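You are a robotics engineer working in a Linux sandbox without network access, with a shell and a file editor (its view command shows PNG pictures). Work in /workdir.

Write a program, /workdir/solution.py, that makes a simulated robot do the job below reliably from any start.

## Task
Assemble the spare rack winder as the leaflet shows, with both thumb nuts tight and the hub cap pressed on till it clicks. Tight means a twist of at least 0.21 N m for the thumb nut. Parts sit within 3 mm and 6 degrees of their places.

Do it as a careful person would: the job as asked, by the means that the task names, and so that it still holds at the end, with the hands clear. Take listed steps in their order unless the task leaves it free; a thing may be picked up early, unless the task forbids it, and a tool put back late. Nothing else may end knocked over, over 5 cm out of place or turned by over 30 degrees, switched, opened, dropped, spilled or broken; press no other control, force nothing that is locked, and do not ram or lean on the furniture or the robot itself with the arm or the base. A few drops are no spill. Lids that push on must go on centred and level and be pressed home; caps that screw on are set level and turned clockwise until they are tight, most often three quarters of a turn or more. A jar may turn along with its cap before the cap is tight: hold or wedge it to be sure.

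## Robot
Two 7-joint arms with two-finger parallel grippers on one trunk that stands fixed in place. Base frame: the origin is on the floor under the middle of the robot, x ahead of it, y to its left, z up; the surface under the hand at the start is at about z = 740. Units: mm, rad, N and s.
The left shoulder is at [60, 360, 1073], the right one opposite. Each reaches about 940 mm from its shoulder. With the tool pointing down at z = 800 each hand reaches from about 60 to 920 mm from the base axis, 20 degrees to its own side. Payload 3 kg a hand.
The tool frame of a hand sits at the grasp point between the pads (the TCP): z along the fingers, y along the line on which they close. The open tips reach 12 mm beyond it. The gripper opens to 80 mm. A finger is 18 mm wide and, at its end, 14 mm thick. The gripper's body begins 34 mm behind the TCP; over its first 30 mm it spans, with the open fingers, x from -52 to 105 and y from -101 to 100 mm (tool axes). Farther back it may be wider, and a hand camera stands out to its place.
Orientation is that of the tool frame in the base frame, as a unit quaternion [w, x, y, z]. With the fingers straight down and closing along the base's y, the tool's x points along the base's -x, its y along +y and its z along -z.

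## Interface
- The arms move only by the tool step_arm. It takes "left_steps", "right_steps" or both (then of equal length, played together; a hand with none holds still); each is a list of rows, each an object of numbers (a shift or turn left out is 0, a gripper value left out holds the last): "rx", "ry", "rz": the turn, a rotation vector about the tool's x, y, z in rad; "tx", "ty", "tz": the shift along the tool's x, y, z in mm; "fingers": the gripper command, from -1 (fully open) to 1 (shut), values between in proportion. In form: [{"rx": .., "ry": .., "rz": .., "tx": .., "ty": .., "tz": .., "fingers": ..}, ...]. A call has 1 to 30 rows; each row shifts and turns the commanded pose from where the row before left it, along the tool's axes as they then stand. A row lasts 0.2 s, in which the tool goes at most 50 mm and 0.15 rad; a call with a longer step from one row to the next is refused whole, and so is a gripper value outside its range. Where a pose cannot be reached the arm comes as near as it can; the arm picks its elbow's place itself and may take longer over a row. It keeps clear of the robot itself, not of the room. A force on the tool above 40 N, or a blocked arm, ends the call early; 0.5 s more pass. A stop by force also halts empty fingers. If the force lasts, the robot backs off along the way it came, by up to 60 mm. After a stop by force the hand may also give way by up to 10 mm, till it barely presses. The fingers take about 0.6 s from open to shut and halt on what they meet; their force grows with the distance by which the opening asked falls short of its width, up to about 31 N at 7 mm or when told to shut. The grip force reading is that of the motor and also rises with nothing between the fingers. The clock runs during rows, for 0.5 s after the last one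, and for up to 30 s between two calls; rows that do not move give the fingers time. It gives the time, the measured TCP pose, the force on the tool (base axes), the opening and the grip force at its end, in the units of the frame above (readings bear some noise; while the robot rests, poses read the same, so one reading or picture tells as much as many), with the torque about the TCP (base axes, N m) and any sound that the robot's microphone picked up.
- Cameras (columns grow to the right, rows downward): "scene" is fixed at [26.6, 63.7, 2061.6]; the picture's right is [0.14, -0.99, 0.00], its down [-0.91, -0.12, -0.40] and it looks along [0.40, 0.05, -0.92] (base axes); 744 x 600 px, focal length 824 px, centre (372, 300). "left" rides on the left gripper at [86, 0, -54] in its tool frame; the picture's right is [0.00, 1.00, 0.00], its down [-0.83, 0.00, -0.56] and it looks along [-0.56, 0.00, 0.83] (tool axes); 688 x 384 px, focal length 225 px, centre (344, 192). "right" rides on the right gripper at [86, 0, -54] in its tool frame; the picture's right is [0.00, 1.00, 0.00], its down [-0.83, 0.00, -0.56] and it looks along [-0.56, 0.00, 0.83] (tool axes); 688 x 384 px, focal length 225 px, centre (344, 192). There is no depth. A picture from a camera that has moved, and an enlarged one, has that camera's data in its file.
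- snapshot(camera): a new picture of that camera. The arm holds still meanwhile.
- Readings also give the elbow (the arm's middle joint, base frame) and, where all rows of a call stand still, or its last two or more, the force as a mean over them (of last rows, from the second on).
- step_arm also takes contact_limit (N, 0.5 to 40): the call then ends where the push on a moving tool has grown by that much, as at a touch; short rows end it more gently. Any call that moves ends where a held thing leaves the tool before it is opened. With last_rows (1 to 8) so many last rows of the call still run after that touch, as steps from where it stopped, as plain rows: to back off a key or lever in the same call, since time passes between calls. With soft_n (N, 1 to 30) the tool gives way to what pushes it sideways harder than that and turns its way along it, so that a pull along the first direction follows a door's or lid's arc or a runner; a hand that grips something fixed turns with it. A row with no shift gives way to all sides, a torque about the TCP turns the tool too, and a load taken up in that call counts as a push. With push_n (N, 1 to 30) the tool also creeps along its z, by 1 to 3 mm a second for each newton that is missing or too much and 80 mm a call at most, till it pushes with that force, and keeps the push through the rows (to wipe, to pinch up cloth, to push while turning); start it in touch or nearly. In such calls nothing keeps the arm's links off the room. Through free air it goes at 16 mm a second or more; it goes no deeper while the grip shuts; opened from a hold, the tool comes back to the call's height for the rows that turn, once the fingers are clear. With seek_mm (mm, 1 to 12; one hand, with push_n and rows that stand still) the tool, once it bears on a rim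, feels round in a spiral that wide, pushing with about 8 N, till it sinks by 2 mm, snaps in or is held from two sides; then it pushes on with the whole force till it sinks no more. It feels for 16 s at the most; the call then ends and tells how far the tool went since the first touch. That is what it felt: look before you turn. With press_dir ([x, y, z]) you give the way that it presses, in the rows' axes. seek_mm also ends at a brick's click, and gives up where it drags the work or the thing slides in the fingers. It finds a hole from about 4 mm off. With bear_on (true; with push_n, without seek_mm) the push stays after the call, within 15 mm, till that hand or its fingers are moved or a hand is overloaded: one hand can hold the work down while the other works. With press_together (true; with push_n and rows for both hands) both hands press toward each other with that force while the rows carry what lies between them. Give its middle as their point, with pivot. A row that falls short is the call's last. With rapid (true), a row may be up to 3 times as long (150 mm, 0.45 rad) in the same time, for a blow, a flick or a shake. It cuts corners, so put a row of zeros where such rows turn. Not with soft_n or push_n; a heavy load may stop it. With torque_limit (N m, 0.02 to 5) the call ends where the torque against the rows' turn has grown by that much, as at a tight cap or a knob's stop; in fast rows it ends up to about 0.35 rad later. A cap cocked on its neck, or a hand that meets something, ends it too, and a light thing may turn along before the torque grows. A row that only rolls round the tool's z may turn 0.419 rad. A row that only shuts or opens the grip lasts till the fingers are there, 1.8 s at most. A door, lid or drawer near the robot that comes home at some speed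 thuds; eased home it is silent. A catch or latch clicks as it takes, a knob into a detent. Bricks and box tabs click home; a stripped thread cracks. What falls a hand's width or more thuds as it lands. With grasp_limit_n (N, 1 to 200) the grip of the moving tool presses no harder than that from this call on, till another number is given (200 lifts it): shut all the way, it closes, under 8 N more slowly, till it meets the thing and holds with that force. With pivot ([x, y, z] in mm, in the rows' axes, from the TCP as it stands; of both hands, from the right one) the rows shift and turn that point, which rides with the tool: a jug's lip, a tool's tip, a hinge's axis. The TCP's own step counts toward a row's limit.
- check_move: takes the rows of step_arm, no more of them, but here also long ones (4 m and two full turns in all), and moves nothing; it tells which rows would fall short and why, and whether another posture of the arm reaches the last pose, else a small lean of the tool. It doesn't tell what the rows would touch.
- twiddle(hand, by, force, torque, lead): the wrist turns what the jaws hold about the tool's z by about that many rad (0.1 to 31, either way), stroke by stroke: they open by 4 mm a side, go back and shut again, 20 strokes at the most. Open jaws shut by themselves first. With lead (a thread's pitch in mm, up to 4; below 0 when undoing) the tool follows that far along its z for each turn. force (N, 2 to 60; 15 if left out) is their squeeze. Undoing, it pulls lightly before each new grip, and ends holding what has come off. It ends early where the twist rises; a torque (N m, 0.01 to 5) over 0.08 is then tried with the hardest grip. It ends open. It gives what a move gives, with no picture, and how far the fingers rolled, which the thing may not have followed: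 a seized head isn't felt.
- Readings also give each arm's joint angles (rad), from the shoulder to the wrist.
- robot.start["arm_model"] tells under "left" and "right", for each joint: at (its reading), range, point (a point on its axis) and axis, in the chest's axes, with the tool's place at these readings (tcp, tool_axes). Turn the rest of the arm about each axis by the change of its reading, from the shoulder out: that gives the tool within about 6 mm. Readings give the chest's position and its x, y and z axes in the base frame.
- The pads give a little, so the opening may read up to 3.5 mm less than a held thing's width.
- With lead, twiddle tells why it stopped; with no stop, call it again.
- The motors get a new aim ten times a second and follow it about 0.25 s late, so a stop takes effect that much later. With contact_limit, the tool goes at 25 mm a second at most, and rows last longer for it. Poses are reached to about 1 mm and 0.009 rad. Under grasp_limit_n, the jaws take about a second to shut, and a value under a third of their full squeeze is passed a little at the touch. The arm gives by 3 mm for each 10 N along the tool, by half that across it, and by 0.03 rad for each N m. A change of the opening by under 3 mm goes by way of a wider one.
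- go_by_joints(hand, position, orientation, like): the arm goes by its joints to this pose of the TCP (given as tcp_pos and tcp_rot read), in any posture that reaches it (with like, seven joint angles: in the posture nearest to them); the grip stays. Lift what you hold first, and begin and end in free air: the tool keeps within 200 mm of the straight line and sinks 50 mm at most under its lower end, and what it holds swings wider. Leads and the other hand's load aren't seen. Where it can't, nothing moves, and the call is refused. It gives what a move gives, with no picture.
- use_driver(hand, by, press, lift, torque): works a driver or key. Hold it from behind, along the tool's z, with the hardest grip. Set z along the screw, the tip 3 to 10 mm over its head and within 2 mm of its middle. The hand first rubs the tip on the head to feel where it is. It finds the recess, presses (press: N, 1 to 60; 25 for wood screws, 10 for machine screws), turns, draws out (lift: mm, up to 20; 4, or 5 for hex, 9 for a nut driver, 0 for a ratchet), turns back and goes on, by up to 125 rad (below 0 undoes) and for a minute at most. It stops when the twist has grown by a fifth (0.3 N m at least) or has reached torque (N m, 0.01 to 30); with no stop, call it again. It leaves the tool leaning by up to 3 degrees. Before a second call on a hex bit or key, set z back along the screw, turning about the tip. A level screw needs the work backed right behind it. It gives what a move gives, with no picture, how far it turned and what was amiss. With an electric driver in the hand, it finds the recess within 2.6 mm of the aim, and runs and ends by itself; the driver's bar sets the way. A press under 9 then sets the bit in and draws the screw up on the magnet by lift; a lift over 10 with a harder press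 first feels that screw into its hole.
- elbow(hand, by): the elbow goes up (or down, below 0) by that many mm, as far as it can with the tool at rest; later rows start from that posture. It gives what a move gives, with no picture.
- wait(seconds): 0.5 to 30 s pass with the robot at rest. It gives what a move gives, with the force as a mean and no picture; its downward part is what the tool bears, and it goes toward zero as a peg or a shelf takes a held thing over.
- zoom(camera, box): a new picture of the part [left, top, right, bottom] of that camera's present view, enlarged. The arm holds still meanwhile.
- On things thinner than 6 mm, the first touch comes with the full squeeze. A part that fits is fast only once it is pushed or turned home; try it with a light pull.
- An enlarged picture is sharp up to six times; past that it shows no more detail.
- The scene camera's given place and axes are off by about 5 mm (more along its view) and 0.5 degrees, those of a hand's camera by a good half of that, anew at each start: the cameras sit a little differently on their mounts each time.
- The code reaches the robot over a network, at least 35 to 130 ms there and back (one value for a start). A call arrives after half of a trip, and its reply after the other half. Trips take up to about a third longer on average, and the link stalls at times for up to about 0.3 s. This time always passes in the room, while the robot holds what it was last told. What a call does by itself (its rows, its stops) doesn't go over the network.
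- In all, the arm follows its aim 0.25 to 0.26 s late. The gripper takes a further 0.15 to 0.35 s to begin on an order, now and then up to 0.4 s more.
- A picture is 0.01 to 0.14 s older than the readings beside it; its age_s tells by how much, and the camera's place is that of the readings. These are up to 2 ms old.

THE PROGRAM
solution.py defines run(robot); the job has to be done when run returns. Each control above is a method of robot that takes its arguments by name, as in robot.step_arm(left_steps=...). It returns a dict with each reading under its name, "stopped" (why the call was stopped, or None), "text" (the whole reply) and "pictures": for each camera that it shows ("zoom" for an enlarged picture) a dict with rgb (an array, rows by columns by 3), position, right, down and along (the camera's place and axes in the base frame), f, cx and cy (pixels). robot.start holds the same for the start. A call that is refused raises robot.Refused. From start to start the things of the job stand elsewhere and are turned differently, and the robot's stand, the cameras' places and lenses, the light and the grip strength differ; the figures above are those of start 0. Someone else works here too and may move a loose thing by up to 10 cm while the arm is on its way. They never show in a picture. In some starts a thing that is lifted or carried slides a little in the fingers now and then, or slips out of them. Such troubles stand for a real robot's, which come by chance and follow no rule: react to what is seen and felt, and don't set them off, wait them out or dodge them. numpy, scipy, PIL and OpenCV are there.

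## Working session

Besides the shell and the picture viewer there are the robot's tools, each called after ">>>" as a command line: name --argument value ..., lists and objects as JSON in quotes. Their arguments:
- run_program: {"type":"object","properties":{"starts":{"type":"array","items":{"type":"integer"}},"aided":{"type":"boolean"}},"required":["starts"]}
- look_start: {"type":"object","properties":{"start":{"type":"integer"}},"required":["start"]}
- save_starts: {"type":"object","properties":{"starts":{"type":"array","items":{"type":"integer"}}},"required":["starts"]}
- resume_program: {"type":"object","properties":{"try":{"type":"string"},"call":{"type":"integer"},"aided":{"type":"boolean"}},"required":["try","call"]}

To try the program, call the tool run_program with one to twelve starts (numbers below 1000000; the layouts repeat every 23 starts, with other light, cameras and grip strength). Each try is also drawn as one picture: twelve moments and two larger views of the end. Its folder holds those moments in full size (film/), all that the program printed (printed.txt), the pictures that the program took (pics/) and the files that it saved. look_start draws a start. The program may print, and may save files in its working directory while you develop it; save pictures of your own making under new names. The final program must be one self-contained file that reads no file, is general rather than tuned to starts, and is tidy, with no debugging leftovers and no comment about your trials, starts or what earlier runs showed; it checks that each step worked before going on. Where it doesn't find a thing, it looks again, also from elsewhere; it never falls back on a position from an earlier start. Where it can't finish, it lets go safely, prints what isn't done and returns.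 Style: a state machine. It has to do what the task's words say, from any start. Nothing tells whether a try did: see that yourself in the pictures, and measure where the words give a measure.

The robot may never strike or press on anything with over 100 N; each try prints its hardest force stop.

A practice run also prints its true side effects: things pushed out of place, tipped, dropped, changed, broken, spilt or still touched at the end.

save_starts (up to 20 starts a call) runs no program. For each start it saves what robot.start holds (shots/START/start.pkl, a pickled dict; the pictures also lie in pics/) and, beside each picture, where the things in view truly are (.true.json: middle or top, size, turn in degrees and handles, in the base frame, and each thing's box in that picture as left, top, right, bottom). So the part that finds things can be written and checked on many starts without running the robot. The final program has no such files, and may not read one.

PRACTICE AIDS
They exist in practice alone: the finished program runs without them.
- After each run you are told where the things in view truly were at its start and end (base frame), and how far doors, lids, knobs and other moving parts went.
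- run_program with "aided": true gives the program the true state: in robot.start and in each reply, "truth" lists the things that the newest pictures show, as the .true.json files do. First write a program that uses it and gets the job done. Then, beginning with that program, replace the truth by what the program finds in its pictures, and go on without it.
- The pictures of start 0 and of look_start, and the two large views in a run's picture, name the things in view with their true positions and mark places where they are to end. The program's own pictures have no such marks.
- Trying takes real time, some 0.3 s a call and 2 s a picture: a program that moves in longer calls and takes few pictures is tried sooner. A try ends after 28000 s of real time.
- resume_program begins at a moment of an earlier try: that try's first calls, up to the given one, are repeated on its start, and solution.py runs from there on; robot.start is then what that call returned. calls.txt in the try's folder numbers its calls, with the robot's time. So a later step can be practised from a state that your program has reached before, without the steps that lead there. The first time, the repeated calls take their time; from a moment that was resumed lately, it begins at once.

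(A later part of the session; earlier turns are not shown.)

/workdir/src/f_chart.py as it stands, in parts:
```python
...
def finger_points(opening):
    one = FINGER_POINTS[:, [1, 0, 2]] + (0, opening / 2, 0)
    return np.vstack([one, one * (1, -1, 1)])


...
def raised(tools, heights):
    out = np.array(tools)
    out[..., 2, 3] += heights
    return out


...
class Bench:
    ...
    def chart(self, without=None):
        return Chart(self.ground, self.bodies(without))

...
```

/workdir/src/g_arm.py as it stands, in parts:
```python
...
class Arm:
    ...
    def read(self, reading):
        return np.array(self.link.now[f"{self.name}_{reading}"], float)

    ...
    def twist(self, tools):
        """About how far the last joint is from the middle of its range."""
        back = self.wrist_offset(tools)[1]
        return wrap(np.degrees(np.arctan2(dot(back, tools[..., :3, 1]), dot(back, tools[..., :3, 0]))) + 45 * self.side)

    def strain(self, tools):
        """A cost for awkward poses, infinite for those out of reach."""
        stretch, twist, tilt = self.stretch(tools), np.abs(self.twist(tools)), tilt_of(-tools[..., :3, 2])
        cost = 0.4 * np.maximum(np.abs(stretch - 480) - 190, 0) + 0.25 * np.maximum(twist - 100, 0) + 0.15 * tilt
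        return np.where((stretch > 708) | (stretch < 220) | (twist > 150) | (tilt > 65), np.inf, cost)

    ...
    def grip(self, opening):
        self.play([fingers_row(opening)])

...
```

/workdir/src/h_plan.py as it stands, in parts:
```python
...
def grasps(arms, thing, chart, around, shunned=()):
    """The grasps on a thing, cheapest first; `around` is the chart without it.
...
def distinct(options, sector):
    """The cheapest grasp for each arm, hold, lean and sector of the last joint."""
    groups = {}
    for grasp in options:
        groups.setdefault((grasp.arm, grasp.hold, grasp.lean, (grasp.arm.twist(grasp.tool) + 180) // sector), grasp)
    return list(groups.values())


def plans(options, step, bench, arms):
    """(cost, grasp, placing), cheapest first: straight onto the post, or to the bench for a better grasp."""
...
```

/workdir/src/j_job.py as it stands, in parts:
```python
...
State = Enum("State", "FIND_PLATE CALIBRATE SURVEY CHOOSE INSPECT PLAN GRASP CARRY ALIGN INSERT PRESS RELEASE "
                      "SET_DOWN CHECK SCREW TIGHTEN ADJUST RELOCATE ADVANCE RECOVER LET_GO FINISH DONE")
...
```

```bash
cd /workdir && cat src/i_pose.py && sed -n 1,330p src/j_job.py
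```

```text
# --------------------------------------------------------------------------
# Following known things by sight
# --------------------------------------------------------------------------

def lying_flat(where):
    return shift(*where[:2, 3], TABLE) @ turn(EZ, heading(where[:3, 0]))


def straightened(thing):
    """The thing, set exactly on end if it is seen nearly so."""
    axis = thing.where[:3, 2]
    end = EZ * np.sign(axis[2])
    where = about(thing.centre, swing(axis, end)) @ thing.where if angle_between(axis, end) < 6 else thing.where
    return Thing(thing.kind, where, thing.likeness, examined=True)


def follow_plate(where, views, span=5):
    """The wall plate's pose, sought within a span (mm) of where it was, and how well the views agree."""
    across = np.linspace(-span, span, 2 * int(span ** 0.65) + 1)
    blur = (across[1] - across[0]) / 2
    starts = [best_shift(PLATE, where @ turn(EZ, a), views, lattice(across, across, [0]), blur)
              for a in np.arange(-(span // 12), span // 12 + 1) * 4]
    starts = [where] + [start for _, start in sorted(starts, key=lambda entry: -entry[0])[:3]]
    fits = [fit(PLATE, start, views, (2 * blur, 2, 2, 1.5, 1, 0.7, 0.5), FLAT) for start in starts]
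    return max(((agreement(PLATE, where, views), where) for where in fits), key=by_cost)[::-1]


def follow_loose(thing, view):
    """A thing on the bench as one more view shows it."""
    freedom = FLAT[:, :2] if thing.kind.round else FLAT
    where = fit(thing.kind.plain, thing.where, [view], (3, 2.5, 2, 1.5, 1), freedom)
    return judge(thing.kind, where, [view])


def follow_held(kind, grasp, view):
    """The held part. It may have slid between the pads, or turned about the line on which they close."""
    axes, views = view.tool[:3, :3], [view]
    guess = view.tool @ grasp.held
    pivot = apply(guess, (grasp.hold.x, 0, grasp.hold.at))
    limits = dict(freedom=np.kron(np.eye(2), axes), doubt=np.array([2, 0.5, 2, 0.015, 0.04, 0.05]))
    slides = lattice(range(-8, 9, 2), [0], range(-6, 13, 2)) @ axes.T
    starts = [best_shift(kind.plain, about(pivot, turn(axes[:, 1], a)) @ guess, views, slides, 1)[1]
              for a in (0, -10, 10, -20, 20, -32, 32)]

    def settled(start):
        at = apply(start, (grasp.hold.x, 0, grasp.hold.at))
        return sharpen(kind, fit(kind.plain, start, views, (2, 2, 1.5), pivot=at, **limits), views, pivot=at, **limits)

    def merit(where):
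        slid = np.linalg.norm(apply(where, (grasp.hold.x, 0, grasp.hold.at)) - pivot)
        return evidence(kind, where, views) - 0.01 * slid - 0.004 * angle_between(where[:3, 2], guess[:3, 2])

    return appraise(kind, max(map(settled, [guess] + starts), key=merit), views)


def follow_mounted(step, plate, views):
    """The step's part at whatever height and spin it has on its post."""
    kind, place = step.kind, plate @ step.place
    spins = np.arange(0, 360, 5) if kind in (K_PAWL, K_CRANK) else [0]
    rises = np.arange(0, step.gates[0] - step.seat, 1.0)[:, None] * EZ
    starts = [best_shift(kind.plain, place @ turn(EZ, a), views, rises, 1.5 if len(spins) > 1 else 0.7) for a in spins]
    starts = [place] + [start for _, start in sorted(starts, key=lambda entry: -entry[0])[:3]]
    limits = dict(doubt=np.array([0.05, 0.05, 5, 0.002, 0.002, 0.2]))
    fits = [sharpen(kind, fit(kind.plain, start, views, (2.5, 2, 1.5), pivot=start[:3, 3], **limits), views,
                    pivot=start[:3, 3], **limits) for start in starts]
    return likeliest(appraise(kind, where, views) for where in fits)
# --------------------------------------------------------------------------
# The state machine
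# --------------------------------------------------------------------------

State = Enum("State", "FIND_PLATE CALIBRATE SURVEY CHOOSE INSPECT PLAN GRASP CARRY ALIGN INSERT PRESS RELEASE "
                      "SET_DOWN CHECK SCREW TIGHTEN ADJUST RELOCATE ADVANCE RECOVER LET_GO FINISH DONE")
LOOK_ALIKES = {K_NUT: (K_NUT, K_SMALL), K_SMALL: (K_SMALL, K_NUT)}
TIGHT_TORQUE, PRESS_FORCE = 0.31, 28.0
STROKE = 124.0
PATIENCE = 90


class Job:
    """Each state is a method that does its work and returns the next state."""

    def __init__(self, robot):
        self.link = Link(robot)
        self.arms = [Arm(self.link, "left"), Arm(self.link, "right")]
        self.bench = Bench()
        self.agenda = list(AGENDA)
        self.done = set()       # steps that were seen to be right
        self.fastened = set()   # steps whose nut was felt tight, or whose cap was heard to click
        self.views = []         # views that are kept for the next state
        self.thing = self.grip = self.placing = self.trouble = None
        self.holding = self.clamped = False
        self.begin_step()

    def begin_step(self):
        self.visits = dict.fromkeys(State, 0)
        self.shunned, self.refuted, self.gate = [], [], 0

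    @property
    def step(self):
        return self.agenda[0]

    def run(self, state=State.FIND_PLATE):
        while state is not State.DONE:
            self.visits[state] += 1
            weary = sum(self.visits.values()) > PATIENCE or self.visits[State.SURVEY] > 5
            if weary and state not in (State.ADVANCE, State.FINISH):
                state = State.FINISH if self.visits[State.LET_GO] else State.LET_GO
                self.visits[State.LET_GO] += 1
            state = self.perform(state)
        for step in dict.fromkeys(AGENDA):
            if step not in self.done:
                print(f"Not done: {step}.")

    def perform(self, state):
        try:
            return getattr(self, state.name.lower())()
        except Trouble as trouble:
            print(f"{state.name.lower()}: {trouble}")
            self.trouble = trouble
            return State.DONE if state is State.FINISH else State.RECOVER

    # Helpers

    def use(self, arm):
        """Makes an arm the working one, with the other out of its way."""
        for other in self.arms:
            if other is not arm:
                self.arm = other
                other.park(self.bench.chart())
        self.arm = arm
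        return arm

    def arms_in_turn(self):
        for arm in sorted(self.arms, key=lambda arm: arm is not self.arm):
            yield self.use(arm)

    def handier_arm(self, point):
        return self.use(min(self.arms, key=lambda arm: max(arm.stretch(hand_down(point)), 660) - (arm is self.arm)))

    def snapshot_from(self, tool):
        """A whole picture from a pose, or from the nearest one that is safe and within reach."""
        chart = self.bench.chart()
        while self.arm.stretch(tool) > 690:
            tool = pose(20 * unit((self.arm.shoulder - tool[:3, 3]) * (1, 1, 0))) @ tool
        self.arm.travel(self.arm.above(tool, chart, FULLY_OPEN), chart, FULLY_OPEN)
        return self.arm.snapshot()

    def view_of(self, body, margin, slant, earlier=(), others=(), apart=35):
        """An enlarged view of a body from a good viewpoint."""
        (shape, where), chart = body, self.bench.chart()
        point = apply(where, shape.centre)
        radius = np.linalg.norm((apply(where, shape.corners) - point)[:, :2], axis=1).max() + 4
        self.arm.travel(self.arm.viewpoint(point, radius, chart, slant, earlier, apart), chart, FULLY_OPEN)
        return self.arm.look(shape, where, margin, others)

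    def watch_plate(self, others=()):
        """Brings the wall plate's pose up to date from where the hand is, and tells whether it was there."""
        view = self.arm.look(PLATE, self.bench.plate, 8, self.bench.bodies()[1:] + list(others))
        where, match = follow_plate(self.bench.plate, [view])
        if match > 0.3:
            self.bench.plate = where
        return match > 0.3

    def watch_held(self):
        """Brings the held part's pose in the hand up to date."""
        arm, kind = self.arm, self.step.kind
        if abs(arm.opening - self.grip.hold.width + 1) > 5:
            raise Trouble(f"the {kind.name} is no longer in the fingers")
        view = arm.look(kind.shape, arm.tool @ self.grip.held, 12)
        self.thing = follow_held(kind, self.grip, view)
        self.carry_as(inverse(arm.tool) @ self.thing.where)

    def carry_as(self, held):
        self.grip = self.grip._replace(held=held)
        self.arm.load = apply(held, self.step.kind.shape.sample)

    def close_on(self, tool, hold):
        """Comes down on a part from straight above and grips it; tells whether it is held as it should be."""
        arm, opening = self.arm, self.arm.opening
        arm.settle(raised(tool, arm.tool[2, 3] - tool[2, 3]))
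        self.clamped = True
        arm.lower(arm.tool[2, 3] - tool[2, 3], 6)
        if arm.tool[2, 3] > tool[2, 3] + 3:
            return False
        arm.grip(0)
        if -5 < arm.opening - hold.width < 3:
            return True
        arm.grip(opening)
        return False

    def withdraw(self, opening):
        """Opens the fingers and takes the hand straight up, clear of everything."""
        arm = self.arm
        if arm.opening < opening - 2:
            arm.grip(opening)
        arm.load, self.holding = np.zeros((0, 3)), False
        arm.rise(arm.above(arm.tool, self.bench.chart(), opening, 20)[2, 3] - arm.tool[2, 3])
        self.clamped = False

    def way(self, start, tool, opening, chart):
        """The poses on the way from a start over the bench and down to a tool pose."""
        return self.arm.route(start, tool, chart, opening) + [tool]

    # Getting to know the bench

    def find_plate(self):
        """Looks down on the middle of the bench with both hands, from other places each time."""
        offset = 45 * turn(EZ, 140 * self.visits[State.FIND_PLATE])[:3, 0] * (self.visits[State.FIND_PLATE] > 1)
        self.bench.plate, self.views = None, []
        for arm in self.arms_in_turn():
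            views = [self.snapshot_from(hand_down(offset + (560, y * arm.side, 960))) for y in (270, 90)]
            arm.camera.learn_wood(views)
            self.views += views
        scan = Scan(self.views)
        plates = [plate for plate in sightings(K_PLATE, K_PLATE.rests[0], scan, out_of_reach()) if plate.likeness > 0.5]
        if not plates:
            return State.FIND_PLATE
        self.bench.plate = lying_flat(likeliest(plates).where)
        self.bench.adopt(scan)
        return State.CALIBRATE

    def calibrate(self):
        """Fits both cameras' mounts on the wall plate, trying it both ways round."""
        plate, cameras = self.bench.plate, [arm.camera for arm in self.arms]
        views = [view for view in self.views if view.shows(apply(plate, PLATE.sample)).mean() > 0.6]
        for _ in self.arms_in_turn():
            own = []
            for _ in range(3):
                own.append(self.view_of((PLATE, plate), 15, 38, own, apart=42))
            views += own
        given, results = [camera.mount for camera in cameras], []
        for half_turn in (0, 180):
            where = calibrate(PLATE, plate @ turn(EZ, half_turn), views, (10, 10, 8, 8, 6, 6, 4, 4, 3, 2, 1.5, 1, 1, 0.7))
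            matches = [agreement(PLATE, where, [view]) for view in views]
            results.append((np.mean(matches), min(matches), where, [camera.mount for camera in cameras]))
            for camera, mount in zip(cameras, given):
                camera.mount = mount
        mean, worst, self.bench.plate, mounts = max(results, key=by_cost)
        self.views = []
        if mean < 0.45 or worst < 0.25:
            return State.FIND_PLATE
        for camera, mount in zip(cameras, mounts):
            camera.mount, camera.calibrated = mount, True
        return State.SURVEY

    def survey(self):
        """Sweeps the bench with both cameras and recognises the parts that are still needed."""
        bench, again = self.bench, self.visits[State.SURVEY] - 1
        x, y = bench.plate[:2, 3] + (15, 50) * turn(EZ, 140 * again)[:2, 0] * (again > 0)
        near = [hand_down((min(x - 110, 520), y, 945), pitch=25)] * 3
        far = [hand_down((x + 50, y, 935))] * 3
        views = []
        for arm in self.arms_in_turn():
            own = [self.snapshot_from(shift(y=arm.side * out) @ tool)
                   for tool, out in zip(far + near, (110, 340, 560, 560, 340, 110))]
            arm.camera.learn_wood(own)
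            views += own
        scan = Scan(views)
        taken = scan.furniture & ~footprint(PLATE, bench.plate, 10) | out_of_reach()
        for shape, where in bench.winder()[again % 2:]:
            taken |= footprint(shape, where, 4)
        for thing in self.refuted:
            taken |= footprint(*thing.body)
        self.refuted = self.refuted[-2:] * (again % 3 != 2)
        bench.loose = recognise([step.kind for step in set(AGENDA) - set(bench.mounted)], scan, taken)
        bench.adopt(scan)
        return State.CHOOSE

    def relocate(self):
        """Looks for the wall plate from higher up and elsewhere, since it is not where it was."""
        bench, arm, views = self.bench, self.arm, []
        arm.rise(TABLE + 200 - arm.tool[2, 3])
        for sideways in (-60, 60):
            tool = raised(arm.tool, 0) if self.holding else hand_down(bench.plate[:3, 3] + (-90, 0, 220))
            arm.travel(shift(-20, sideways) @ tool, bench.chart())
            views.append(arm.snapshot())
        where, _ = follow_plate(bench.plate, views, span=120)
        for view in views:
            view.blockers += [(step.kind.plain, where @ place) for step, place in bench.mounted.items()]
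        where, match = follow_plate(where, views)
        if match < 0.3:
            return State.RELOCATE
        bench.plate = where
        bench.clear(PLATE, where, 10)
        return State.CARRY if self.holding else State.CHOOSE

    # Fetching a part

    def choose(self):
        """Picks the part for the step: of two alike, the one on the side of its post."""
        bench, step = self.bench, self.step
        if step in bench.mounted:
            return State.CHECK
        things = [thing for thing in bench.loose if thing.kind is step.kind]
        things = things or [thing for thing in bench.loose
                            if thing.kind in LOOK_ALIKES.get(step.kind, ()) and not thing.examined]
        if not things:
            return State.SURVEY
        self.thing = max(things, key=lambda thing: apply(inverse(bench.plate), thing.centre)[0] * step.place[0, 3])
        return State.INSPECT

    def inspect(self):
        """Looks closely at the chosen thing from two sides, or from three when in doubt."""
        bench, thing, views = self.bench, self.thing, []
        self.handier_arm(thing.centre)
        for slant in (20, 45, 35):
            views.append(self.view_of(thing.body, 16, slant, views, bench.bodies(without=thing)))
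            if len(views) > 1:
                seen = likeliest(examine(kind, thing, bench.floor[cells(thing.centre)], views)
                                 for kind in LOOK_ALIKES.get(thing.kind, [thing.kind]))
                if not 0.35 < seen.likeness < 0.62:
                    break
        bench.loose.remove(thing)
        if seen.likeness < 0.5:
            print(f"The {thing.kind.name} is not where it seemed to be.")
            self.refuted.append(thing)
            return State.SURVEY
        self.thing = straightened(seen)
        bench.loose.append(self.thing)
        bench.clear(*self.thing.body, 10 + 15 * self.visits[State.PLAN] * (self.grip is None))
        return State.PLAN if seen.kind is self.step.kind else State.CHOOSE

    def plan(self):
        """Finds the cheapest grasp and placing that the robot says it can reach."""
        chart, failed = self.bench.chart(), []
        options = [grasp for arm in self.arms for grasp in grasps(arm, self.thing, chart, self.shunned)]
        options = sorted((grasp._replace(cost=grasp.cost + 5 * (grasp.arm is not self.arm)) for grasp in options),
                         key=by_cost)
        self.grip = None
        for _, grasp, placing in plans(options, self.step, self.bench, self.arms):
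            if len(failed) > 15:
                break
            if any(arm is grasp.arm and max(turn_between(a, grasp.tool), turn_between(b, placing.tool)) < 25
                   for arm, a, b in failed):
                continue
            arm = self.use(grasp.arm)
            if arm.can_follow(self.way(arm.tool, grasp.tool, grasp.opening, chart)
                              + self.way(grasp.tool, placing.tool, grasp.opening, chart)):
                self.grip = grasp
                return State.GRASP
            failed.append((arm, grasp.tool, placing.tool))
        raise Stuck(f"there is no way to take the {self.thing.kind.name}")

    def grasp(self):
        """Checks from above that the part is still there, then grips and lifts it."""
        bench, arm, grip, thing = self.bench, self.arm, self.grip, self.thing
        chart = bench.chart()
        arm.travel(arm.above(grip.tool, chart, grip.opening, 25), chart, grip.opening)
        seen = follow_loose(thing, arm.look(*thing.body, 10, bench.bodies(without=thing)))
        if seen.likeness < 0.5 and self.visits[State.GRASP] % 3:
            print(f"The {thing.kind.name} does not show under the hand.")
            return State.INSPECT
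        where = seen.where if seen.likeness >= 0.5 else thing.where
        tool = pose((where @ inverse(grip.held))[:3, 3], grip.tool[:3, :3])
        if not self.close_on(tool, grip.hold):
            print(f"The fingers did not close on the {thing.kind.name}.")
            self.shunned.append((arm, grip.tool))
            self.withdraw(0)
            return State.INSPECT
        bench.loose.remove(thing)
        held = inverse(arm.tool) @ where
        self.carry_as(shift(y=-apply(held, (grip.hold.x, 0, grip.hold.at))[1]) @ held)
        self.holding, self.clamped = True, False
        arm.rise(arm.above(arm.tool, bench.chart(), arm.opening, 40)[2, 3] - arm.tool[2, 3])
        return State.CARRY

    def carry(self):
        """Sees how the part lies in the fingers and takes it over its post, or else over a free spot."""
        bench, arm, step = self.bench, self.arm, self.step
        self.watch_held()
        chart, grip = bench.chart(), self.grip._replace(tool=arm.tool)
        for find in (lambda: mountings(grip, step, bench.plate, chart) * (self.gate >= 0),
                     lambda: set_downs(grip, step.kind, bench.free_spots(self.arms), chart)):
            for self.placing in sorted(find(), key=by_cost)[:8]:
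                if arm.can_follow(self.way(arm.tool, self.placing.tool, arm.opening, chart)):
                    arm.travel(arm.above(self.placing.tool, chart, arm.opening, 20), chart)
                    self.gate = 0
                    return State.ALIGN if self.placing.step else State.SET_DOWN
        raise Stuck(f"there is nowhere to put the {step.kind.name}")

    def set_down(self):
        """Lowers the held part onto the bench, to be taken again in a better way."""
        arm = self.arm
        self.watch_held()
        arm.lower(arm.tool[2, 3] - self.placing.tool[2, 3] + 1, 4)
        self.thing = Thing(self.step.kind, arm.tool @ self.grip.held)
        self.bench.loose.append(self.thing)
        self.withdraw(release_opening(self.grip.hold) + 6)
        self.shunned = []
        return State.INSPECT

    # Putting it on

    def align(self):
        """Brings the part's bore just over the next tip, by sight of the part and of the wall plate."""
```

```bash
cd /workdir && sed -n 330,600p src/j_job.py; cat z_dev.py 2>/dev/null || cat src/z_dev.py; cat mk.py; cat dev.py; cat p1.py
```

```text
        """Brings the part's bore just over the next tip, by sight of the part and of the wall plate."""
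        bench, arm, step = self.bench, self.arm, self.step
        self.watch_held()
        if not self.watch_plate([self.thing.body]):
            return State.RELOCATE
        part = self.thing.where
        goal = raised(bench.plate @ step.place @ turn(EZ, self.placing.spin), step.gates[self.gate] + 3 - step.seat)
        correction = swing(part[:3, 2], EZ)
        spin = 0 if step.kind.round else wrap(heading(goal[:3, 0]) - heading((correction @ part)[:3, 0]))
        tilt = angle_between(part[:3, 2], EZ)
        if tilt > 8 or abs(spin) > 10 or np.linalg.norm((goal - part)[:2, 3]) > 15:
            return State.CARRY
        if tilt < (1 if step.kind is K_COVER else 2):
            correction = np.eye(4)
        tool = pose(goal[:3, 3]) @ turn(EZ, spin) @ correction @ pose(-part[:3, 3]) @ arm.tool
        height = arm.tool[2, 3] - tool[2, 3]
        if height > 12:
            arm.go(raised(tool, height))
            if arm.lower(height, 6):
                raise Trouble("the hand met something on its way down")
        arm.settle(tool)
        return State.INSERT

    def insert(self):
        """Lowers the part over the tip, feeling round for it if the part lands on it."""
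        arm, step, tip = self.arm, self.step, TABLE + self.step.gates[self.gate]

        def bottom():
            return (arm.tool @ self.grip.held)[2, 3]

        last = self.gate == len(step.gates) - 1
        aim = (self.placing.tool @ self.grip.held)[2, 3] if last else TABLE + step.gates[self.gate + 1] + 4
        aim += 3.5 * (step is CAP_STEP)
        engaged = max(tip - 8, aim + 2.5)
        if arm.lower(bottom() - aim, 10) and bottom() > engaged:
            arm.seek()
            arm.rise(aim - bottom() if step.kind is not K_NUT else 0)
        if arm.opening < self.grip.hold.width - 6:
            raise Trouble(f"the {step.kind.name} is no longer in the fingers")
        if bottom() > engaged:
            print(f"The {step.kind.name} did not go on.")
            arm.rise(tip + 10 - bottom())
            self.gate = -1 if self.visits[State.INSERT] % 5 == 0 else self.gate
            return State.CARRY if self.gate < 0 else State.ALIGN
        if not last:
            self.gate += 1
            return State.ALIGN
        self.bench.mounted[step] = inverse(self.bench.plate) @ arm.tool @ self.grip.held
        arm.load, self.holding, self.clamped = np.zeros((0, 3)), False, True
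        return State.PRESS if step is CAP_STEP else State.RELEASE

    def press(self):
        """Presses the gripped cap down, a millimetre at a time, until it is heard to click."""
        arm, rest = self.arm, self.arm.read("force")[2]
        for _ in range(20):
            arm.go(raised(arm.tool, -1))
            if re.search(r"heard:.*(snap|click)", self.link.now["text"]):
                self.fastened.add(self.step)
                break
            if arm.read("force")[2] > PRESS_FORCE + min(rest, 0) + 3 * (self.visits[State.PRESS] - 1):
                break
        return State.RELEASE

    def release(self):
        self.withdraw(release_opening(self.grip.hold))
        return State.CHECK

    def check(self):
        """Measures by sight where the step's part sits, and decides what it still needs."""
        bench, step, views = self.bench, self.step, []
        low = bench.plate @ step.place @ turn(EZ, heading(bench.mounted[step][:3, 0]) - (step.spin or 0))
        self.handier_arm(low[:3, 3])
        for slant in (40, 30, 50):
            views.append(self.view_of((step.kind.plain, low), 22, slant, views, bench.winder(without=step)))
            if len(views) == 1 and not self.watch_plate():
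                return State.RELOCATE
            seen = follow_mounted(step, bench.plate, views)
            place = inverse(bench.plate) @ seen.where
            high = place[2, 3] - step.seat
            askew = 0 if step.spin is None else wrap(heading(place[:3, 0]) - step.spin)
            expected = step.kind is K_NUT and step not in self.fastened or high < 1.8
            if seen.likeness > 0.6 and (expected or len(views) > 1):
                break
        if seen.likeness < 0.4:
            print(f"The {step} does not show.")
            if step in self.done:
                return State.ADVANCE
            del bench.mounted[step]
            return State.SURVEY
        bench.mounted[step] = place
        self.done.discard(step)
        if step.kind is K_NUT:
            return State.ADVANCE if step in self.fastened and high < 1.8 else State.SCREW
        if high > 1.8 or abs(askew) > 3 or step is CAP_STEP and step not in self.fastened:
            return State.ADJUST
        return State.ADVANCE

    def adjust(self):
        """Grips the part on its post, turns it toward its place (a round one just a little), and pushes it down."""
        bench, step = self.bench, self.step
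        place = bench.mounted[step]
        thing = Thing(step.kind, bench.plate @ place)
        angle = 13.0 if step.spin is None else np.clip(wrap(step.spin - heading(place[:3, 0])), -95, 95)
        sweep = np.array([about(thing.where[:3, 3], turn(EZ, a)) for a in np.linspace(0, angle, int(abs(angle) / 5) + 2)])
        chart, around, options = bench.chart(), bench.chart(without=step), []
        capped = step is CRANK_STEP and CAP_STEP in bench.mounted
        for arm in self.arms:
            for grasp in [grasp for grasp in grasps(arm, thing, chart, self.shunned) if grasp.hold.x or not capped][:300]:
                tools = sweep @ grasp.tool
                lift = around.lift(arm, tools, finger_points(grasp.opening), TIGHT)
                if lift.max() < 0.5 and np.ptp(arm.twist(tools)) < 180:
                    options.append((grasp.cost + arm.strain(tools).max() + 5 * (arm is not self.arm), grasp, -lift[-1]))
        for cost, grasp, room in sorted(options, key=by_cost)[:8]:
            arm = self.use(grasp.arm)
            way = self.way(arm.tool, grasp.tool, grasp.opening, chart) + list(sweep @ grasp.tool)
            if cost < np.inf and arm.can_follow(way):
                break
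        else:
            raise Stuck(f"there is no way to take hold of the {step}")
        self.grip = grasp
        arm.travel(arm.above(grasp.tool, chart, grasp.opening, 25), chart, grasp.opening)
        if not self.close_on(grasp.tool, grasp.hold):
            self.shunned.append((arm, grasp.tool))
            self.withdraw(0)
            return State.CHECK
        if step is CAP_STEP:
            return State.PRESS
        arm.play(rows_through(sweep @ arm.tool, 10, 0.1) + [PAUSE], contact_limit=8)
        if place[2, 3] > step.seat + 1.8:
            arm.lower(min(place[2, 3] - step.seat + 1, room), 10)
        bench.mounted[step] = place @ turn(EZ, angle)
        return State.RELEASE

    # The thumb nuts

    def over_nut(self, yaw):
        nut = self.bench.plate @ self.bench.mounted[self.step]
        hold = HOLDS[K_NUT][0]
        return hand_down(nut[:3, 3] + (hold.at + hold.depth) * EZ, heading(self.bench.plate[:3, 0]) + yaw)

    def screw(self):
        """Runs the nut down its stud, stroke by stroke, till it resists. The fingers stay clear of the shaft."""
        bench, step, hold = self.bench, self.step, HOLDS[K_NUT][0]
        self.fastened.discard(step)
        strokes = [(arm.strain(np.array([self.over_nut(middle + a) for a in (STROKE / 2, 0, -STROKE / 2)])).sum()
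                    + 5 * (arm is not self.arm), arm, middle) for arm in self.arms for middle in (0, 180)]
        cost, arm, middle = min(strokes, key=by_cost)
        if cost == np.inf:
            raise Stuck(f"the {step} is out of reach")
        self.use(arm)
        first, opening, chart = middle + STROKE / 2, hold.width + 13, bench.chart()
        self.grip = Grasp(0, arm, self.over_nut(first), opening, hold, 0, None)
        arm.travel(arm.above(self.over_nut(first), chart, opening, 25), chart, opening)
        if not self.watch_plate():
            return State.RELOCATE
        if not self.close_on(self.over_nut(first), hold):
            return State.RELEASE
        for stroke in range(36):
            height = bench.mounted[step][2, 3]
            count = 6 if height > step.seat + 1.3 else 12
            rows = [{"rz": float(np.radians(STROKE) / count), "tz": 0.43 / count}] * count
            push = [{"tz": 1.0}] * int(height > THREAD_START - 1)
            resisted = arm.play([fingers_row(0)] + push + rows, torque_limit=0.12)
            back = np.radians(arm.twist(arm.tool) - arm.twist(self.over_nut(first)))
            count = int(abs(back) / 0.37) + 1
            arm.play([fingers_row(opening)] + [{"rz": float(back / count)}] * count + [{"tz": -1.0}] * len(push) + [PAUSE])
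            bench.mounted[step] = raised(bench.mounted[step], -0.43)
            if resisted or stroke % 2 == 0:
                self.watch_nut()
                arm.settle(self.over_nut(first))
            if resisted:
                return State.TIGHTEN
        raise Trouble(f"the {step} does not run down")

    def watch_nut(self):
        bench, step = self.bench, self.step
        if not self.watch_plate():
            raise Trouble("the wall plate is not where it was")
        view = self.arm.look(NUT, bench.plate @ bench.mounted[step], 8)
        height = (inverse(bench.plate) @ follow_mounted(step, bench.plate, [view]).where)[2, 3]
        expected = bench.mounted[step][2, 3]
        bench.mounted[step] = raised(step.place, np.clip(height, expected - 1, expected + 1.5) - step.seat)

    def tighten(self):
        """Turns on in small steps until the wrist feels the nut tight."""
        arm, torques = self.arm, []
        arm.grip(0)
        slack = arm.read("wrist_torque")[2]
        for _ in range(40):
            arm.play([{"rz": 0.04}, PAUSE])
            torques.append(arm.read("wrist_torque")[2])
            if min(torques[-2:]) > TIGHT_TORQUE and len(torques) > 1:
                self.fastened.add(self.step)
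                break
        return State.RELEASE

    # Going on, and what to do about trouble

    def advance(self):
        step = self.agenda.pop(0)
        if step not in self.done:
            print(f"In place: {step}.")
        self.done.add(step)
        self.begin_step()
        return State.CHOOSE if self.agenda else State.FINISH

    def recover(self):
        """Gets the hand clear, and works out from the fingers whether a part is still held."""
        arm = self.arm
        self.link.call("wait", seconds=1)
        if self.holding and arm.opening < self.grip.hold.width - 6:
            print(f"The {self.step.kind.name} has slipped out of the fingers.")
            self.withdraw(0)
            return State.SURVEY
        if self.holding:
            arm.rise(arm.above(arm.tool, self.bench.chart(), arm.opening, 25)[2, 3] - arm.tool[2, 3])
        else:
            self.withdraw(release_opening(self.grip.hold) if self.clamped else 0)
        if isinstance(self.trouble, Stuck):
            self.trouble = None
            arm.unwind()
        if self.holding:
            return State.CARRY
        return State.CHOOSE if arm.camera.calibrated else State.FIND_PLATE

    def let_go(self):
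        """Gives up: a held part is put on the bench, and the hand is taken clear."""
        if self.holding:
            self.gate = -1
            if self.carry() is State.SET_DOWN:
                self.set_down()
        else:
            self.withdraw(release_opening(self.grip.hold) if self.clamped else 0)
        return State.FINISH

    def finish(self):
        if self.holding:
            self.arm.lower(self.arm.tool[2, 3] - TABLE, 4)
            self.withdraw(release_opening(self.grip.hold))
        self.use(self.arm).park(self.bench.chart())
        return State.DONE


def run(robot):
    Job(robot).run()


# ===== development harness (not part of the final program) =====
import io, os, pickle, time, traceback, zlib, base64, builtins
np.set_printoptions(precision=1, suppress=True, linewidth=200)
class D: calls = 0; pics = 0; job = None; cases = []; n = 0; out = None; t0 = time.time()
def log(*a):
    if D.out is None: D.out = open("log.txt", "w")
    builtins.print(*a, file=D.out); D.out.flush()
def print(*a): log("  >>", *a); builtins.print(*a) if not str(a[0]).startswith("In place") else None
def show(W): return "%s t%s y%.1f" % (W[:3, 3], np.degrees(W[:2, 2]) if W[2, 2] > 0.95 else "%.0f" % tilt_of(W[:3, 2]), heading(W[:3, 0]))
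def hand(a, T): return "%s tilt%.0f tw%.0f st%.0f" % (T[:3, 3].round(), tilt_of(-T[:3, 2]), a.twist(T), a.stretch(T))
def named():
    g = {k: v for k, v in globals().items() if isinstance(v, (Kind, Shape))}
    g.update({"step%d" % i: s for i, s in enumerate(AGENDA)}); g.update({k + ".plain": v.plain for k, v in list(g.items()) if isinstance(v, Kind) and v.plain is not v.shape})
    g.update({"state." + s.name: s for s in State}); g.update({"cls." + c.__name__: c for c in (Job, Arm, Bench, Thing, Camera, View, Grasp, Placing, Hold, Trouble, Stuck)})
    return g
class P(pickle.Pickler):
    def persistent_id(self, o):
        if isinstance(o, Link): return "link"
        return self.ids.get(id(o))
    def reducer_override(self, o):
        if isinstance(o, View): return object.__new__, (View,), {k: ({} if k == "cache" else v) for k, v in o.__dict__.items() if k != "rgb"}
        return NotImplemented
def dumps(o):
    f = io.BytesIO(); p = P(f, 2); p.ids = {id(v): k for k, v in named().items()}; p.dump(o); return zlib.compress(f.getvalue())
def loads(b, link=None):
    u = pickle.Unpickler(io.BytesIO(zlib.decompress(b))); g = named(); g["link"] = link; u.persistent_load = g.__getitem__; return u.load()
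def case(name, **d): D.cases.append((D.n, name, dumps(d)))
def wrap_(owner, name, after):
    old = owner[name] if isinstance(owner, dict) else getattr(owner, name)
    def new(*a, **k):
        t = time.process_time(); r = old(*a, **k); after(r, time.process_time() - t, *a, **k); return r
    owner.__setitem__(name, new) if isinstance(owner, dict) else setattr(owner, name, new)
def install():
    G = globals()
    def called(r, t, link, control, **k):
        D.calls += 1
        D.pics = D.calls
        if control == "check_move" and "every row is in reach" not in r: log("    check_move:", r["text"][:260].replace("\n", " | "))
        if r.get("stopped"): log("    stop:", str(r["stopped"])[:110], D.job.arm.tool[:3, 3], D.job.arm.read("force"))
        for l in r.get("text", "").split("\n"):
            if l.startswith("heard") or "seek" in l or "felt" in l or "short" in l and control != "check_move": log("    ~", l[:200])
    wrap_(Link, "call", called)
    wrap_(View, "__init__", lambda r, t, v, *a: setattr(v, "n", D.pics))
    def f(r, t, where, views, span=5): log("    plate p%d" % views[0].n, "moved", (r[0] - where)[:2, 3], "yaw %.2f" % heading(r[0][:3, 0]), "m%.2f" % r[1]); case("plate", where=where, views=views, result=r)
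    wrap_(G, "follow_plate", f)
    def f(r, t, thing, view): log("    loose p%d" % view.n, (r.where - thing.where)[:2, 3], "L%.2f" % r.likeness); case("loose", thing=thing, views=[view], result=r)
    wrap_(G, "follow_loose", f)
    def f(r, t, kind, grasp, view):
        h = inverse(view.tool) @ r.where
        log("    held p%d" % view.n, "d", (h - grasp.held)[:3, 3], "r", np.degrees(to_rotvec(h @ inverse(grasp.held))), "L%.2f op%.1f %.1fs" % (r.likeness, grasp.arm.opening, t)); case("held", kind=kind, grasp=grasp, views=[view], result=r)
    wrap_(G, "follow_held", f)
    def f(r, t, step, plate, views): log("    mounted p%d" % views[-1].n, show(inverse(plate) @ r.where), "L%.2f %.1fs" % (r.likeness, t)); case("mounted", step=step, plate=plate, views=views, result=r)
    wrap_(G, "follow_mounted", f)
    def f(r, t, kind, guess, floor, views): log("    examine p%d" % views[-1].n, kind.name, show(r.where), "off %.1f L%.2f %.1fs" % (np.linalg.norm(r.centre - guess.centre), r.likeness, t)); case("examine", kind=kind, guess=guess, floor=floor, views=views, result=r)
    wrap_(G, "examine", f)
    def f(r, t, wanted, scan, taken):
        miss = list(wanted); [miss.remove(x.kind) for x in r]
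        log("    found %.0fs" % t, ", ".join("%s %s t%.0f %.2f" % (x.kind.name.split()[-1], x.centre[:2].round().astype(int), tilt_of(x.where[:3, 2]), x.likeness) for x in r), "MISSING", [k.name for k in miss]); case("survey", wanted=wanted, views=scan.views, taken=taken, result=r)
    wrap_(G, "recognise", f)
    def f(r, t, shape, where, views, reaches): log("    calib", show(r), ["%.2f" % agreement(PLATE, r, [v]) for v in views], [a.camera.mount[:3, 3] for a in D.job.arms])
    wrap_(G, "calibrate", f)
    old_settle = Arm.settle
    def settle(arm, goal):
        c = D.calls; old_settle(arm, goal); log("    settle %d" % (D.calls - c), (goal - arm.tool)[:3, 3], "%.1f" % turn_between(goal, arm.tool))
    Arm.settle = settle
    old = Job.perform
    def perform(job, state):
        D.job = job; D.n += 1
        if state in (State.CHOOSE, State.INSPECT, State.PLAN, State.GRASP, State.CARRY, State.CHECK, State.SURVEY, State.SCREW, State.ALIGN):
            open("ck%03d_%d.bin" % (D.n, D.calls), "wb").write(dumps((job, state)))
        log("%d %s [%s] call %d t=%.0f real %.0f" % (D.n, state.name, job.agenda[0] if job.agenda else "", D.calls, job.link.now["clock"], time.time() - D.t0))
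        if D.hook: state = D.hook(job, state) or state
        nxt = old(job, state); a = job.arm
        if state is State.PLAN and nxt is State.GRASP: g = job.grip; log("    grasp", a.name, "c%.0f lean%d op%.0f x%d" % (g.cost, g.lean, g.opening, g.hold.x), hand(a, g.tool))
        if state is State.CARRY and nxt in (State.ALIGN, State.SET_DOWN): p = job.placing; log("    placing c%.0f" % p.cost, hand(a, p.tool), "part", show(p.tool @ job.grip.held))
        if state is State.INSERT: log("    at", show(inverse(job.bench.plate) @ a.tool @ job.grip.held), "F", a.read("force"))
        if state in (State.TIGHTEN, State.PRESS): log("    F", a.read("force"), "Tz %.2f" % a.read("wrist_torque")[2], "fastened", job.step in job.fastened)
        return nxt
    Job.perform = perform
D.hook = None
def run(robot):
    install()
    try:
        if RESUME:
            link = Link(robot); D.n, D.calls, blob = RESUME[robot.start["clock"]]; job, state = loads(base64.b64decode(blob), link); job.run(state)
        else:
            Job(robot).run()
    except Exception:
        log(traceback.format_exc()); builtins.print(traceback.format_exc()[-900:])
    finally:
        pickle.dump(D.cases, open("cases.pkl", "wb"))
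        builtins.print("end: states", D.n, "calls", D.calls, "real %.0f" % (time.time() - D.t0), "cpu %.0f" % time.process_time())
"""python mk.py final | dev [hook.py] [checkpoint files...]"""
import sys,glob,base64,re,os
parts=[open(f).read().rstrip('\n') for f in sorted(glob.glob('/workdir/src/*.py'))]
s='\n\n\n'.join(parts)+'\n'
if sys.argv[1]=='dev':
    s+=open('/workdir/z_dev.py').read()
    ck=[a for a in sys.argv[2:] if a.endswith('.bin')]
    for a in sys.argv[2:]:
        if a.endswith('.py'): s+=open(a).read()
    if ck:
        s+='class _R(dict):\n    def __missing__(self,k): return self[min(self,key=lambda t:abs(t-k))]\nRESUME=_R()\n'
        for c in ck:
            n=int(re.search(r'ck(\d+)_',c).group(1)); L=[l for l in open(os.path.dirname(c)+'/log.txt') if l.startswith('%d '%n)][0]
            s+='RESUME[%s]=%r\n'%(re.search(r't=(\d+)',L).group(1),(n-1,int(re.search(r'call (\d+)',L).group(1)),base64.b64encode(open(c,'rb').read()).decode())); print(L)
    else: s+='RESUME=None\n'
open('/workdir/solution.py','w').write(s); compile(s,'solution.py','exec')
import glob,pickle,sys,time
for f in sorted(glob.glob('/workdir/src/[a-y]_*.py')): exec(compile(open(f).read(),f,'exec'))
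from mont import mont
from PIL import Image
import ds
np.set_printoptions(precision=2,suppress=True,linewidth=200)
def draw(view,items,up=1,color=(0,255,0)):
    im=cv2.resize(np.clip(255*(view.rgb/255.)**0.75,0,255).astype(np.uint8),None,fx=up,fy=up,interpolation=cv2.INTER_CUBIC)
    for shape,where in items:
        _,uv,n,w=trace(shape,where,view)
        for p in uv*up-0.5: cv2.circle(im,(int(round(p[0]*16)),int(round(p[1]*16))),12,color,-1,cv2.LINE_AA,4)
    return im
def pk(name,cams,run='006_start0'):
    d=pickle.load(open(f'/workdir/runs/{run}/my_{name}.pkl','rb'))
    return d
def geofit(build,params,free,poses,views,reaches,cams=(),posefree=None,verbose=True):
    """views: list of (pose index, View). Joint fit of shape params, poses and camera errors."""
    params=dict(params); poses=list(poses)
    for reach in reaches:
        sh=build(**params); d=[]
        for k in free:
            s2=build(**{**params,k:params[k]+0.003})
            d.append((s2.points-sh.points)/0.003 if s2.points.shape==sh.points.shape else np.zeros_like(sh.points))
        n=len(free)+6*len(poses)+6*len(cams); H=np.eye(n)*0.05; g=np.zeros(n); res=[]
        for i,v in views:
            W=poses[i]; pts,push,mis,w=edge_equations(sh,W,v,reach)
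            idx,_=sh.visible(apply(inverse(W),v.eye)); idx=idx[v.shows(apply(W,sh.points[idx]))]
            J=np.zeros((len(pts),n))
            for k in range(len(free)): J[:,k]=((d[k][idx]@W[:3,:3].T)*push).sum(1)
            o=len(free)+6*i; J[:,o:o+6]=np.hstack([push,np.cross(pts-W[:3,3],push)/30])*(1 if posefree is None else np.array(posefree))
            if v.camera in cams:
                o=len(free)+6*len(poses)+6*cams.index(v.camera); R=v.pose[:3,:3]
                J[:,o:o+6]=-np.hstack([push@R,np.cross(pts-v.eye,push)@R/200])
            H+=J.T@(J*w[:,None]); g+=J.T@(w*mis); res.append(np.sqrt((w*mis**2).sum()/w.sum()))
        x=np.linalg.solve(H,g)
        for k,name in enumerate(free): params[name]+=x[k]
        for i in range(len(poses)):
            o=len(free)+6*i; poses[i]=moved(poses[i],x[o:o+6]/[1,1,1,30,30,30],poses[i][:3,3])
        for i,c in enumerate(cams):
            o=len(free)+6*len(poses)+6*i; c.mount=c.mount@pose(x[o:o+3],from_rotvec(x[o+3:o+6]/200))
    if verbose:
        print({k:round(float(v),2) for k,v in params.items()},'rms',np.array(res))
        for W in poses: print(' pose',W[:3,3],np.degrees(to_rotvec(W)))
        for c in cams: print(' cam',c.mount[:3,3],np.degrees(to_rotvec(inverse(MOUNT)@c.mount)))
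    return params,poses

MOUNT=pose((86,0,-54),Rotation.from_matrix(np.array([[0,1,0],[-.8262,0,-.5634],[-.5634,0,.8262]]).T).as_matrix())
def tcp(st,h):
    q=list(st[h+'_tcp_rot']); return pose(st[h+'_tcp_pos'],Rotation.from_quat(q[1:]+q[:1]).as_matrix())
def newcam(m=None):
    c=Camera.__new__(Camera); c.mount=MOUNT.copy() if m is None else m; c.f=224.9; c.middle=np.array([344.,192]); c.wood=None; return c
def handof(d): return min(('left','right'),key=lambda h:np.linalg.norm((tcp(d['state'],h)@MOUNT)[:3,3]-d['position']))
def mkview(d,cams):
    h=handof(d); T=tcp(d['state'],h); v=View(d,cams[h],T); v.hand=h; v.opening=d['state'][h+'_opening']
    v.blockers=hand_parts(T,v.opening)
    return v
def ortho(v,W,half,res,z=0,grid=5):
    xs=np.arange(-half[0],half[0],res)+res/2; ys=np.arange(half[1],-half[1],-res)-res/2
    X,Y=np.meshgrid(xs,ys); P=apply(W,np.stack([X,Y,0*X+z],-1))
    im=sample(v.rgb,v.project(P)); im=np.clip(255*(im/255.)**0.65,0,255).astype(np.uint8).copy()
    for g in np.arange(-200,201,grid):
        c=(255,255,0) if g==0 else (0,255,255)
        x=int((g+half[0])/res); y=int((half[1]-g)/res)
        if 0<=x<im.shape[1]: im[::4,x]=c
        if 0<=y<im.shape[0]: im[y,::4]=c
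    return im

LC=np.array([(150,100,50),(200,200,140),(0,160,0),(255,200,0),(255,0,0),(0,0,255),(255,255,255),(0,220,220),(255,0,255),(0,0,0),(90,90,120)],np.uint8)
def load007(r):
    D=ds.load(r); C={h:newcam() for h in('left','right')}
    V={n:mkview(d,C) for n,d in D['pics'].items()}
    for h in C: C[h].learn_wood([v for n,v in V.items() if n.startswith('sv') and v.hand==h])
    return D,C,V
def bundle(items,cams,reaches):
    for reach in reaches:
        n=6*len(items)+6*len(cams); H=np.eye(n)*0.3; g=np.zeros(n)
        for i,(sh,W,V) in enumerate(items):
            H[6*i+2:6*i+5,6*i+2:6*i+5]+=np.eye(3)*1e4
            for v in V:
                pts,push,mis,w=edge_equations(sh,W,v,reach)
                J=np.zeros((len(pts),n)); o=6*i; J[:,o:o+6]=np.hstack([push,np.cross(pts-W[:3,3],push)/30])
                o=6*len(items)+6*cams.index(v.camera); R=v.pose[:3,:3]
                J[:,o:o+6]=-np.hstack([push@R,np.cross(pts-v.eye,push)@R/200])
                H+=J.T@(J*w[:,None]); g+=J.T@(w*mis)
        x=np.linalg.solve(H,g)
        for i,it in enumerate(items): it[1]=moved(it[1],x[6*i:6*i+6]/[1,1,1,30,30,30],it[1][:3,3])
        for i,c in enumerate(cams):
            o=6*len(items)+6*i; c.mount=c.mount@pose(x[o:o+3],from_rotvec(x[o+3:o+6]/200))
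def calibrated(r):
    import os
    D,C,V=load007(r); f=r.replace('data.pkl','mounts.pkl')
    if not os.path.exists(f):
        PX,PY=D['plate']; vs=[v for n,v in V.items() if n.startswith(('sv','plate'))]
        it=[[PLATE,shift(PX,PY,740)@turn(EZ,-90),vs]]
        bundle(it,list(C.values()),(6,6,5,4,3,3,2,2,1.5,1,1,.7,.7))
        print(r,it[0][1][:3,3]-[PX,PY,740],heading(it[0][1][:3,0]),[(c.mount[:3,3],np.degrees(to_rotvec(c.mount@inverse(MOUNT)))) for c in C.values()],agreement(PLATE,it[0][1],vs))
        pickle.dump({h:C[h].mount for h in C},open(f,'wb'))
    for h,m in pickle.load(open(f,'rb')).items(): C[h].mount=m
    return D,C,V
from dev import *
import os
KN={k.name:k for k in SEARCH_ORDER}
class L:
    def __init__(s,st): s.now=st
def arms_of(D,C):
    out=[]
    for h in ('left','right'):
        st=dict(D['pics']['sv0_left']['state']); st['pictures']={h:D['pics']['sv0_'+h]}; a=Arm(L(st),h); a.camera=C[h]; out.append(a)
    return out
def hand(a, T): return "%s tilt%.0f tw%.0f st%.0f" % (T[:3, 3].round(), tilt_of(-T[:3, 2]), a.twist(T), a.stretch(T))
if __name__=='__main__':
  for i in sys.argv[1:]:
    r=ds.runs()[int(i)]; D,C,V=calibrated(r); sv=[v for n,v in V.items() if n.startswith('sv')]
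    b=Bench(); PX,PY=D['plate']; b.plate=shift(PX,PY,740)@turn(EZ,-90); arms=arms_of(D,C)
    b.loose=[straightened(Thing(KN[n],w)) for n,w in pickle.load(open(r.replace('data.pkl','found.pkl'),'rb'))]
    f2=r.replace('data.pkl','found2.pkl')
    if os.path.exists(f2): b.loose=[Thing(KN[n],w) for n,w in pickle.load(open(f2,'rb'))]
    for k,t in enumerate(D['truth'] if not os.path.exists(f2) else []):
        vs=[v for n,v in V.items() if n.startswith('%s%d_'%(t['name'].replace(' ','_'),k))]
        if vs and (t['tilt'] or 'crank' in t['name']):
            g=min(b.loose,key=lambda f:np.linalg.norm(f.centre-t['centre'])); b.loose[b.loose.index(g)]=straightened(examine(KN[t['name']],g,740,vs))
    pickle.dump([(f.kind.name,f.where) for f in b.loose],open(f2,'wb'))
    b.adopt(Scan(sv)); cv2.imwrite('v/ch%s.png'%i,cv2.applyColorMap(np.uint8(np.clip((b.chart().heights[::-1,::-1]-740)*4,0,255)),cv2.COLORMAP_TURBO)[30:370,60:640]); print('==',r,PX,PY,b.free_spots(arms)[0])
    for step in dict.fromkeys(AGENDA):
        if not [x for x in b.loose if x.kind is step.kind]: print('  absent',step); b.mounted[step]=step.place; continue
        t=time.time(); th=max([x for x in b.loose if x.kind is step.kind],key=lambda thing: apply(inverse(b.plate), thing.centre)[0] * step.place[0, 3])
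        ch=b.chart(); op=grasps(arms,th,ch,b.chart(th)); t1=time.time()-t
        P=list(itertools.islice(plans(op,step,b,arms),1)) if op else []
        if not P: print('  NONE',step,len(op),th.centre,tilt_of(th.where[:3,2]))
        elif P[0][0]>50 or not P[0][2].step:
            c,g,p=P[0]; print('  %-14s t%3.0f n%4d %.1f/%.1fs c%3.0f/%3.0f %s h%d lean%3d op%2.0f %s -> %s drop %.0f %s'%(step.kind.name,tilt_of(th.where[:3,2]),len(op),t1,time.time()-t,g.cost,p.cost,g.arm.name[0],HOLDS[step.kind].index(g.hold),g.lean,g.opening,hand(g.arm,g.tool),hand(g.arm,p.tool),(p.tool@g.held)[2,3]-740-step.seat,'' if p.step else 'TABLE %.0f'%tilt_of((p.tool@g.held)[:3,2])))
        b.loose.remove(th); b.mounted[step]=step.place
```

```bash
cd /workdir && python - <<'E'
import re
def sub(f,a,b,n=1):
    s=open(f).read(); assert a in s,(f,a); open(f,'w').write(s.replace(a,b))
sub('src/i_pose.py','(grasp.hold.x, 0, grasp.hold.at)','grasp.hold.point')
J='src/j_job.py'
sub(J,'(grip.hold.x, 0, grip.hold.at)','grip.hold.point')
sub(J,'''        options = [grasp for arm in self.arms for grasp in grasps(arm, self.thing, chart, self.shunned)]
        options = sorted((grasp._replace(cost=grasp.cost + 5 * (grasp.arm is not self.arm)) for grasp in options),
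                         key=by_cost)
        self.grip = None
        for _, grasp, placing in plans(options, self.step, self.bench, self.arms):
''','''        options = grasps(self.arms, self.thing, chart, self.bench.chart(without=self.thing), self.shunned)
        options = sorted((grasp._replace(cost=grasp.cost + 5 * (grasp.arm is not self.arm)) for grasp in options),
                         key=by_cost)
        self.grip = None
        for _, grasp, placing in plans(options, self.step, self.bench, self.arms) if options else ():
''')
sub(J,'''                self.grip = grasp
                return State.GRASP
''','''                self.grip, self.thing.where = grasp, grasp.tool @ grasp.held
                return State.GRASP
''')
sub(J,'''        for arm in self.arms:
            for grasp in [grasp for grasp in grasps(arm, thing, chart, self.shunned) if grasp.hold.x or not capped][:300]:
                tools = sweep @ grasp.tool
                lift = around.lift(arm, tools, finger_points(grasp.opening), TIGHT)
                if lift.max() < 0.5 and np.ptp(arm.twist(tools)) < 180:
                    options.append((grasp.cost + arm.strain(tools).max() + 5 * (arm is not self.arm), grasp, -lift[-1]))
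''','''        candidates = grasps(self.arms, thing, chart, around, self.shunned)
        for grasp in distinct([grasp for grasp in candidates if grasp.hold.point[0] > 60 or not capped], 15)[:400]:
            arm, tools = grasp.arm, sweep @ grasp.tool
            lift = around.lift(arm, tools, finger_points(grasp.opening), TIGHT)
            if lift.max() < 0.5 and np.ptp(arm.twist(tools)) < 180:
                options.append((grasp.cost + arm.strain(tools).max() + 5 * (arm is not self.arm), grasp, -lift[-1]))
''')
sub(J,'''        slack = arm.read("wrist_torque")[2]
''','')
sub(J,'raised(arm.tool, 0) if','arm.tool if')
sub('z_dev.py','''"c%.0f lean%d op%.0f x%d" % (g.cost, g.lean, g.opening, g.hold.x)''','''"c%.0f lean%d op%.0f h%d" % (g.cost, g.lean, g.opening, HOLDS[job.thing.kind].index(g.hold))''')
sub('z_dev.py','''    g.update({"state." +''','''    g.update({"hold.%s.%d" % (k.name, i): h for k, hs in HOLDS.items() for i, h in enumerate(hs)})
    g.update({"state." +''')
E
python mk.py dev && cat runs/016_start0/calls.txt | head -20; grep -n "check_move" -A6 old/exp/*.py | head -40
```

```text
1 0.1 s check_move
2 0.2 s check_move
3 0.3 s check_move
4 2.9 s step_arm
5 4.7 s step_arm
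6 6.5 s step_arm
7 6.5 s zoom
8 8.3 s step_arm
9 8.4 s zoom
10 10.5 s step_arm
11 11.9 s step_arm
12 12.9 s step_arm
13 13.9 s step_arm
14 14.9 s step_arm
15 15.8 s step_arm
16 17.6 s step_arm
17 18.8 s step_arm
18 20.0 s step_arm
19 20.1 s zoom
20 23.7 s step_arm
old/exp/x1.py:38:    r=rig.call('check_move',left_steps=[{'tx':-200.0},{'tx':-500.0}]); print(r)
old/exp/x1.py:39:    r=rig.call('check_move',left_steps=[{'rz':1.0},{'rz':2.0},{'rz':2.0}]); print(r)
old/exp/x1.py:40:    r=rig.call('check_move',left_steps=[{'rz':1.0}]); print(r)
old/exp/x1.py-41-    R.go(hand_down((450,-450,1000)))
old/exp/x1.py-42-    do(L,'ratchet',RATCHET,shift(484.3,225.2,740),30,24,40,'shaft',8,lowest=74); free(L,30)
old/exp/x1.py-43-    do(L,'pawl',PAWL,shift(711,56.7,740)@turn(EZ,91),0,23.5,36,'pin',8,yaw=21,pitch=-15,pyaw=0); free(L,24)
old/exp/x1.py-44-    do(L,'drum1',DRUM,shift(462,91,740),0,14,76,'axle',8,lowest=44,yaw=60,pyaw=90); free(L,64)
old/exp/x1.py-45-    do(L,'drum2',DRUM,shift(583,420,749),0,14,76,'axle',22,lowest=44,yaw=60,pyaw=90,off=(1,0)); free(L,64)
old/exp/x1.py-46-    do(L,'large',LARGE_GEAR,shift(437.5,378.3,740),360/46,22,46,'axle',36,lowest=44,yaw=60,pyaw=90,off=(0,1.2)); free(L,36)
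```

```bash
cd /workdir && grep -rh "reach" runs/*/printed.txt | cut -c1-400 | sort | uniq -c | sort -rn | head -8; grep -n "in reach" old/exp/*.py | head
```

```text
      1 {'stopped': None, 'text': 'left hand would fall short: row 3 (row 3: joint 2, 7 at its end (1 is at the shoulder); short by 1.0 mm and 0.209 rad; another posture of the arm reaches the last pose)', 'left hand would fall short': 'row 3 (row 3: joint 2, 7 at its end (1 is at the shoulder); short by 1.0 mm and 0.209 rad; another posture of the arm reaches the last pose)', 'pictures': {}}
      1 {'stopped': None, 'text': 'left hand would fall short: row 2 (row 2: the arm is stretched; short by 392.0 mm and 0.0 rad; no clear posture reaches the last pose from here)', 'left hand would fall short': 'row 2 (row 2: the arm is stretched; short by 392.0 mm and 0.0 rad; no clear posture reaches the last pose from here)', 'pictures': {}}
      1 {'stopped': None, 'text': 'every row is in reach', 'every row is in reach': '', 'pictures': {}}
old/exp/t3.py:5:    for reach in reaches:
```

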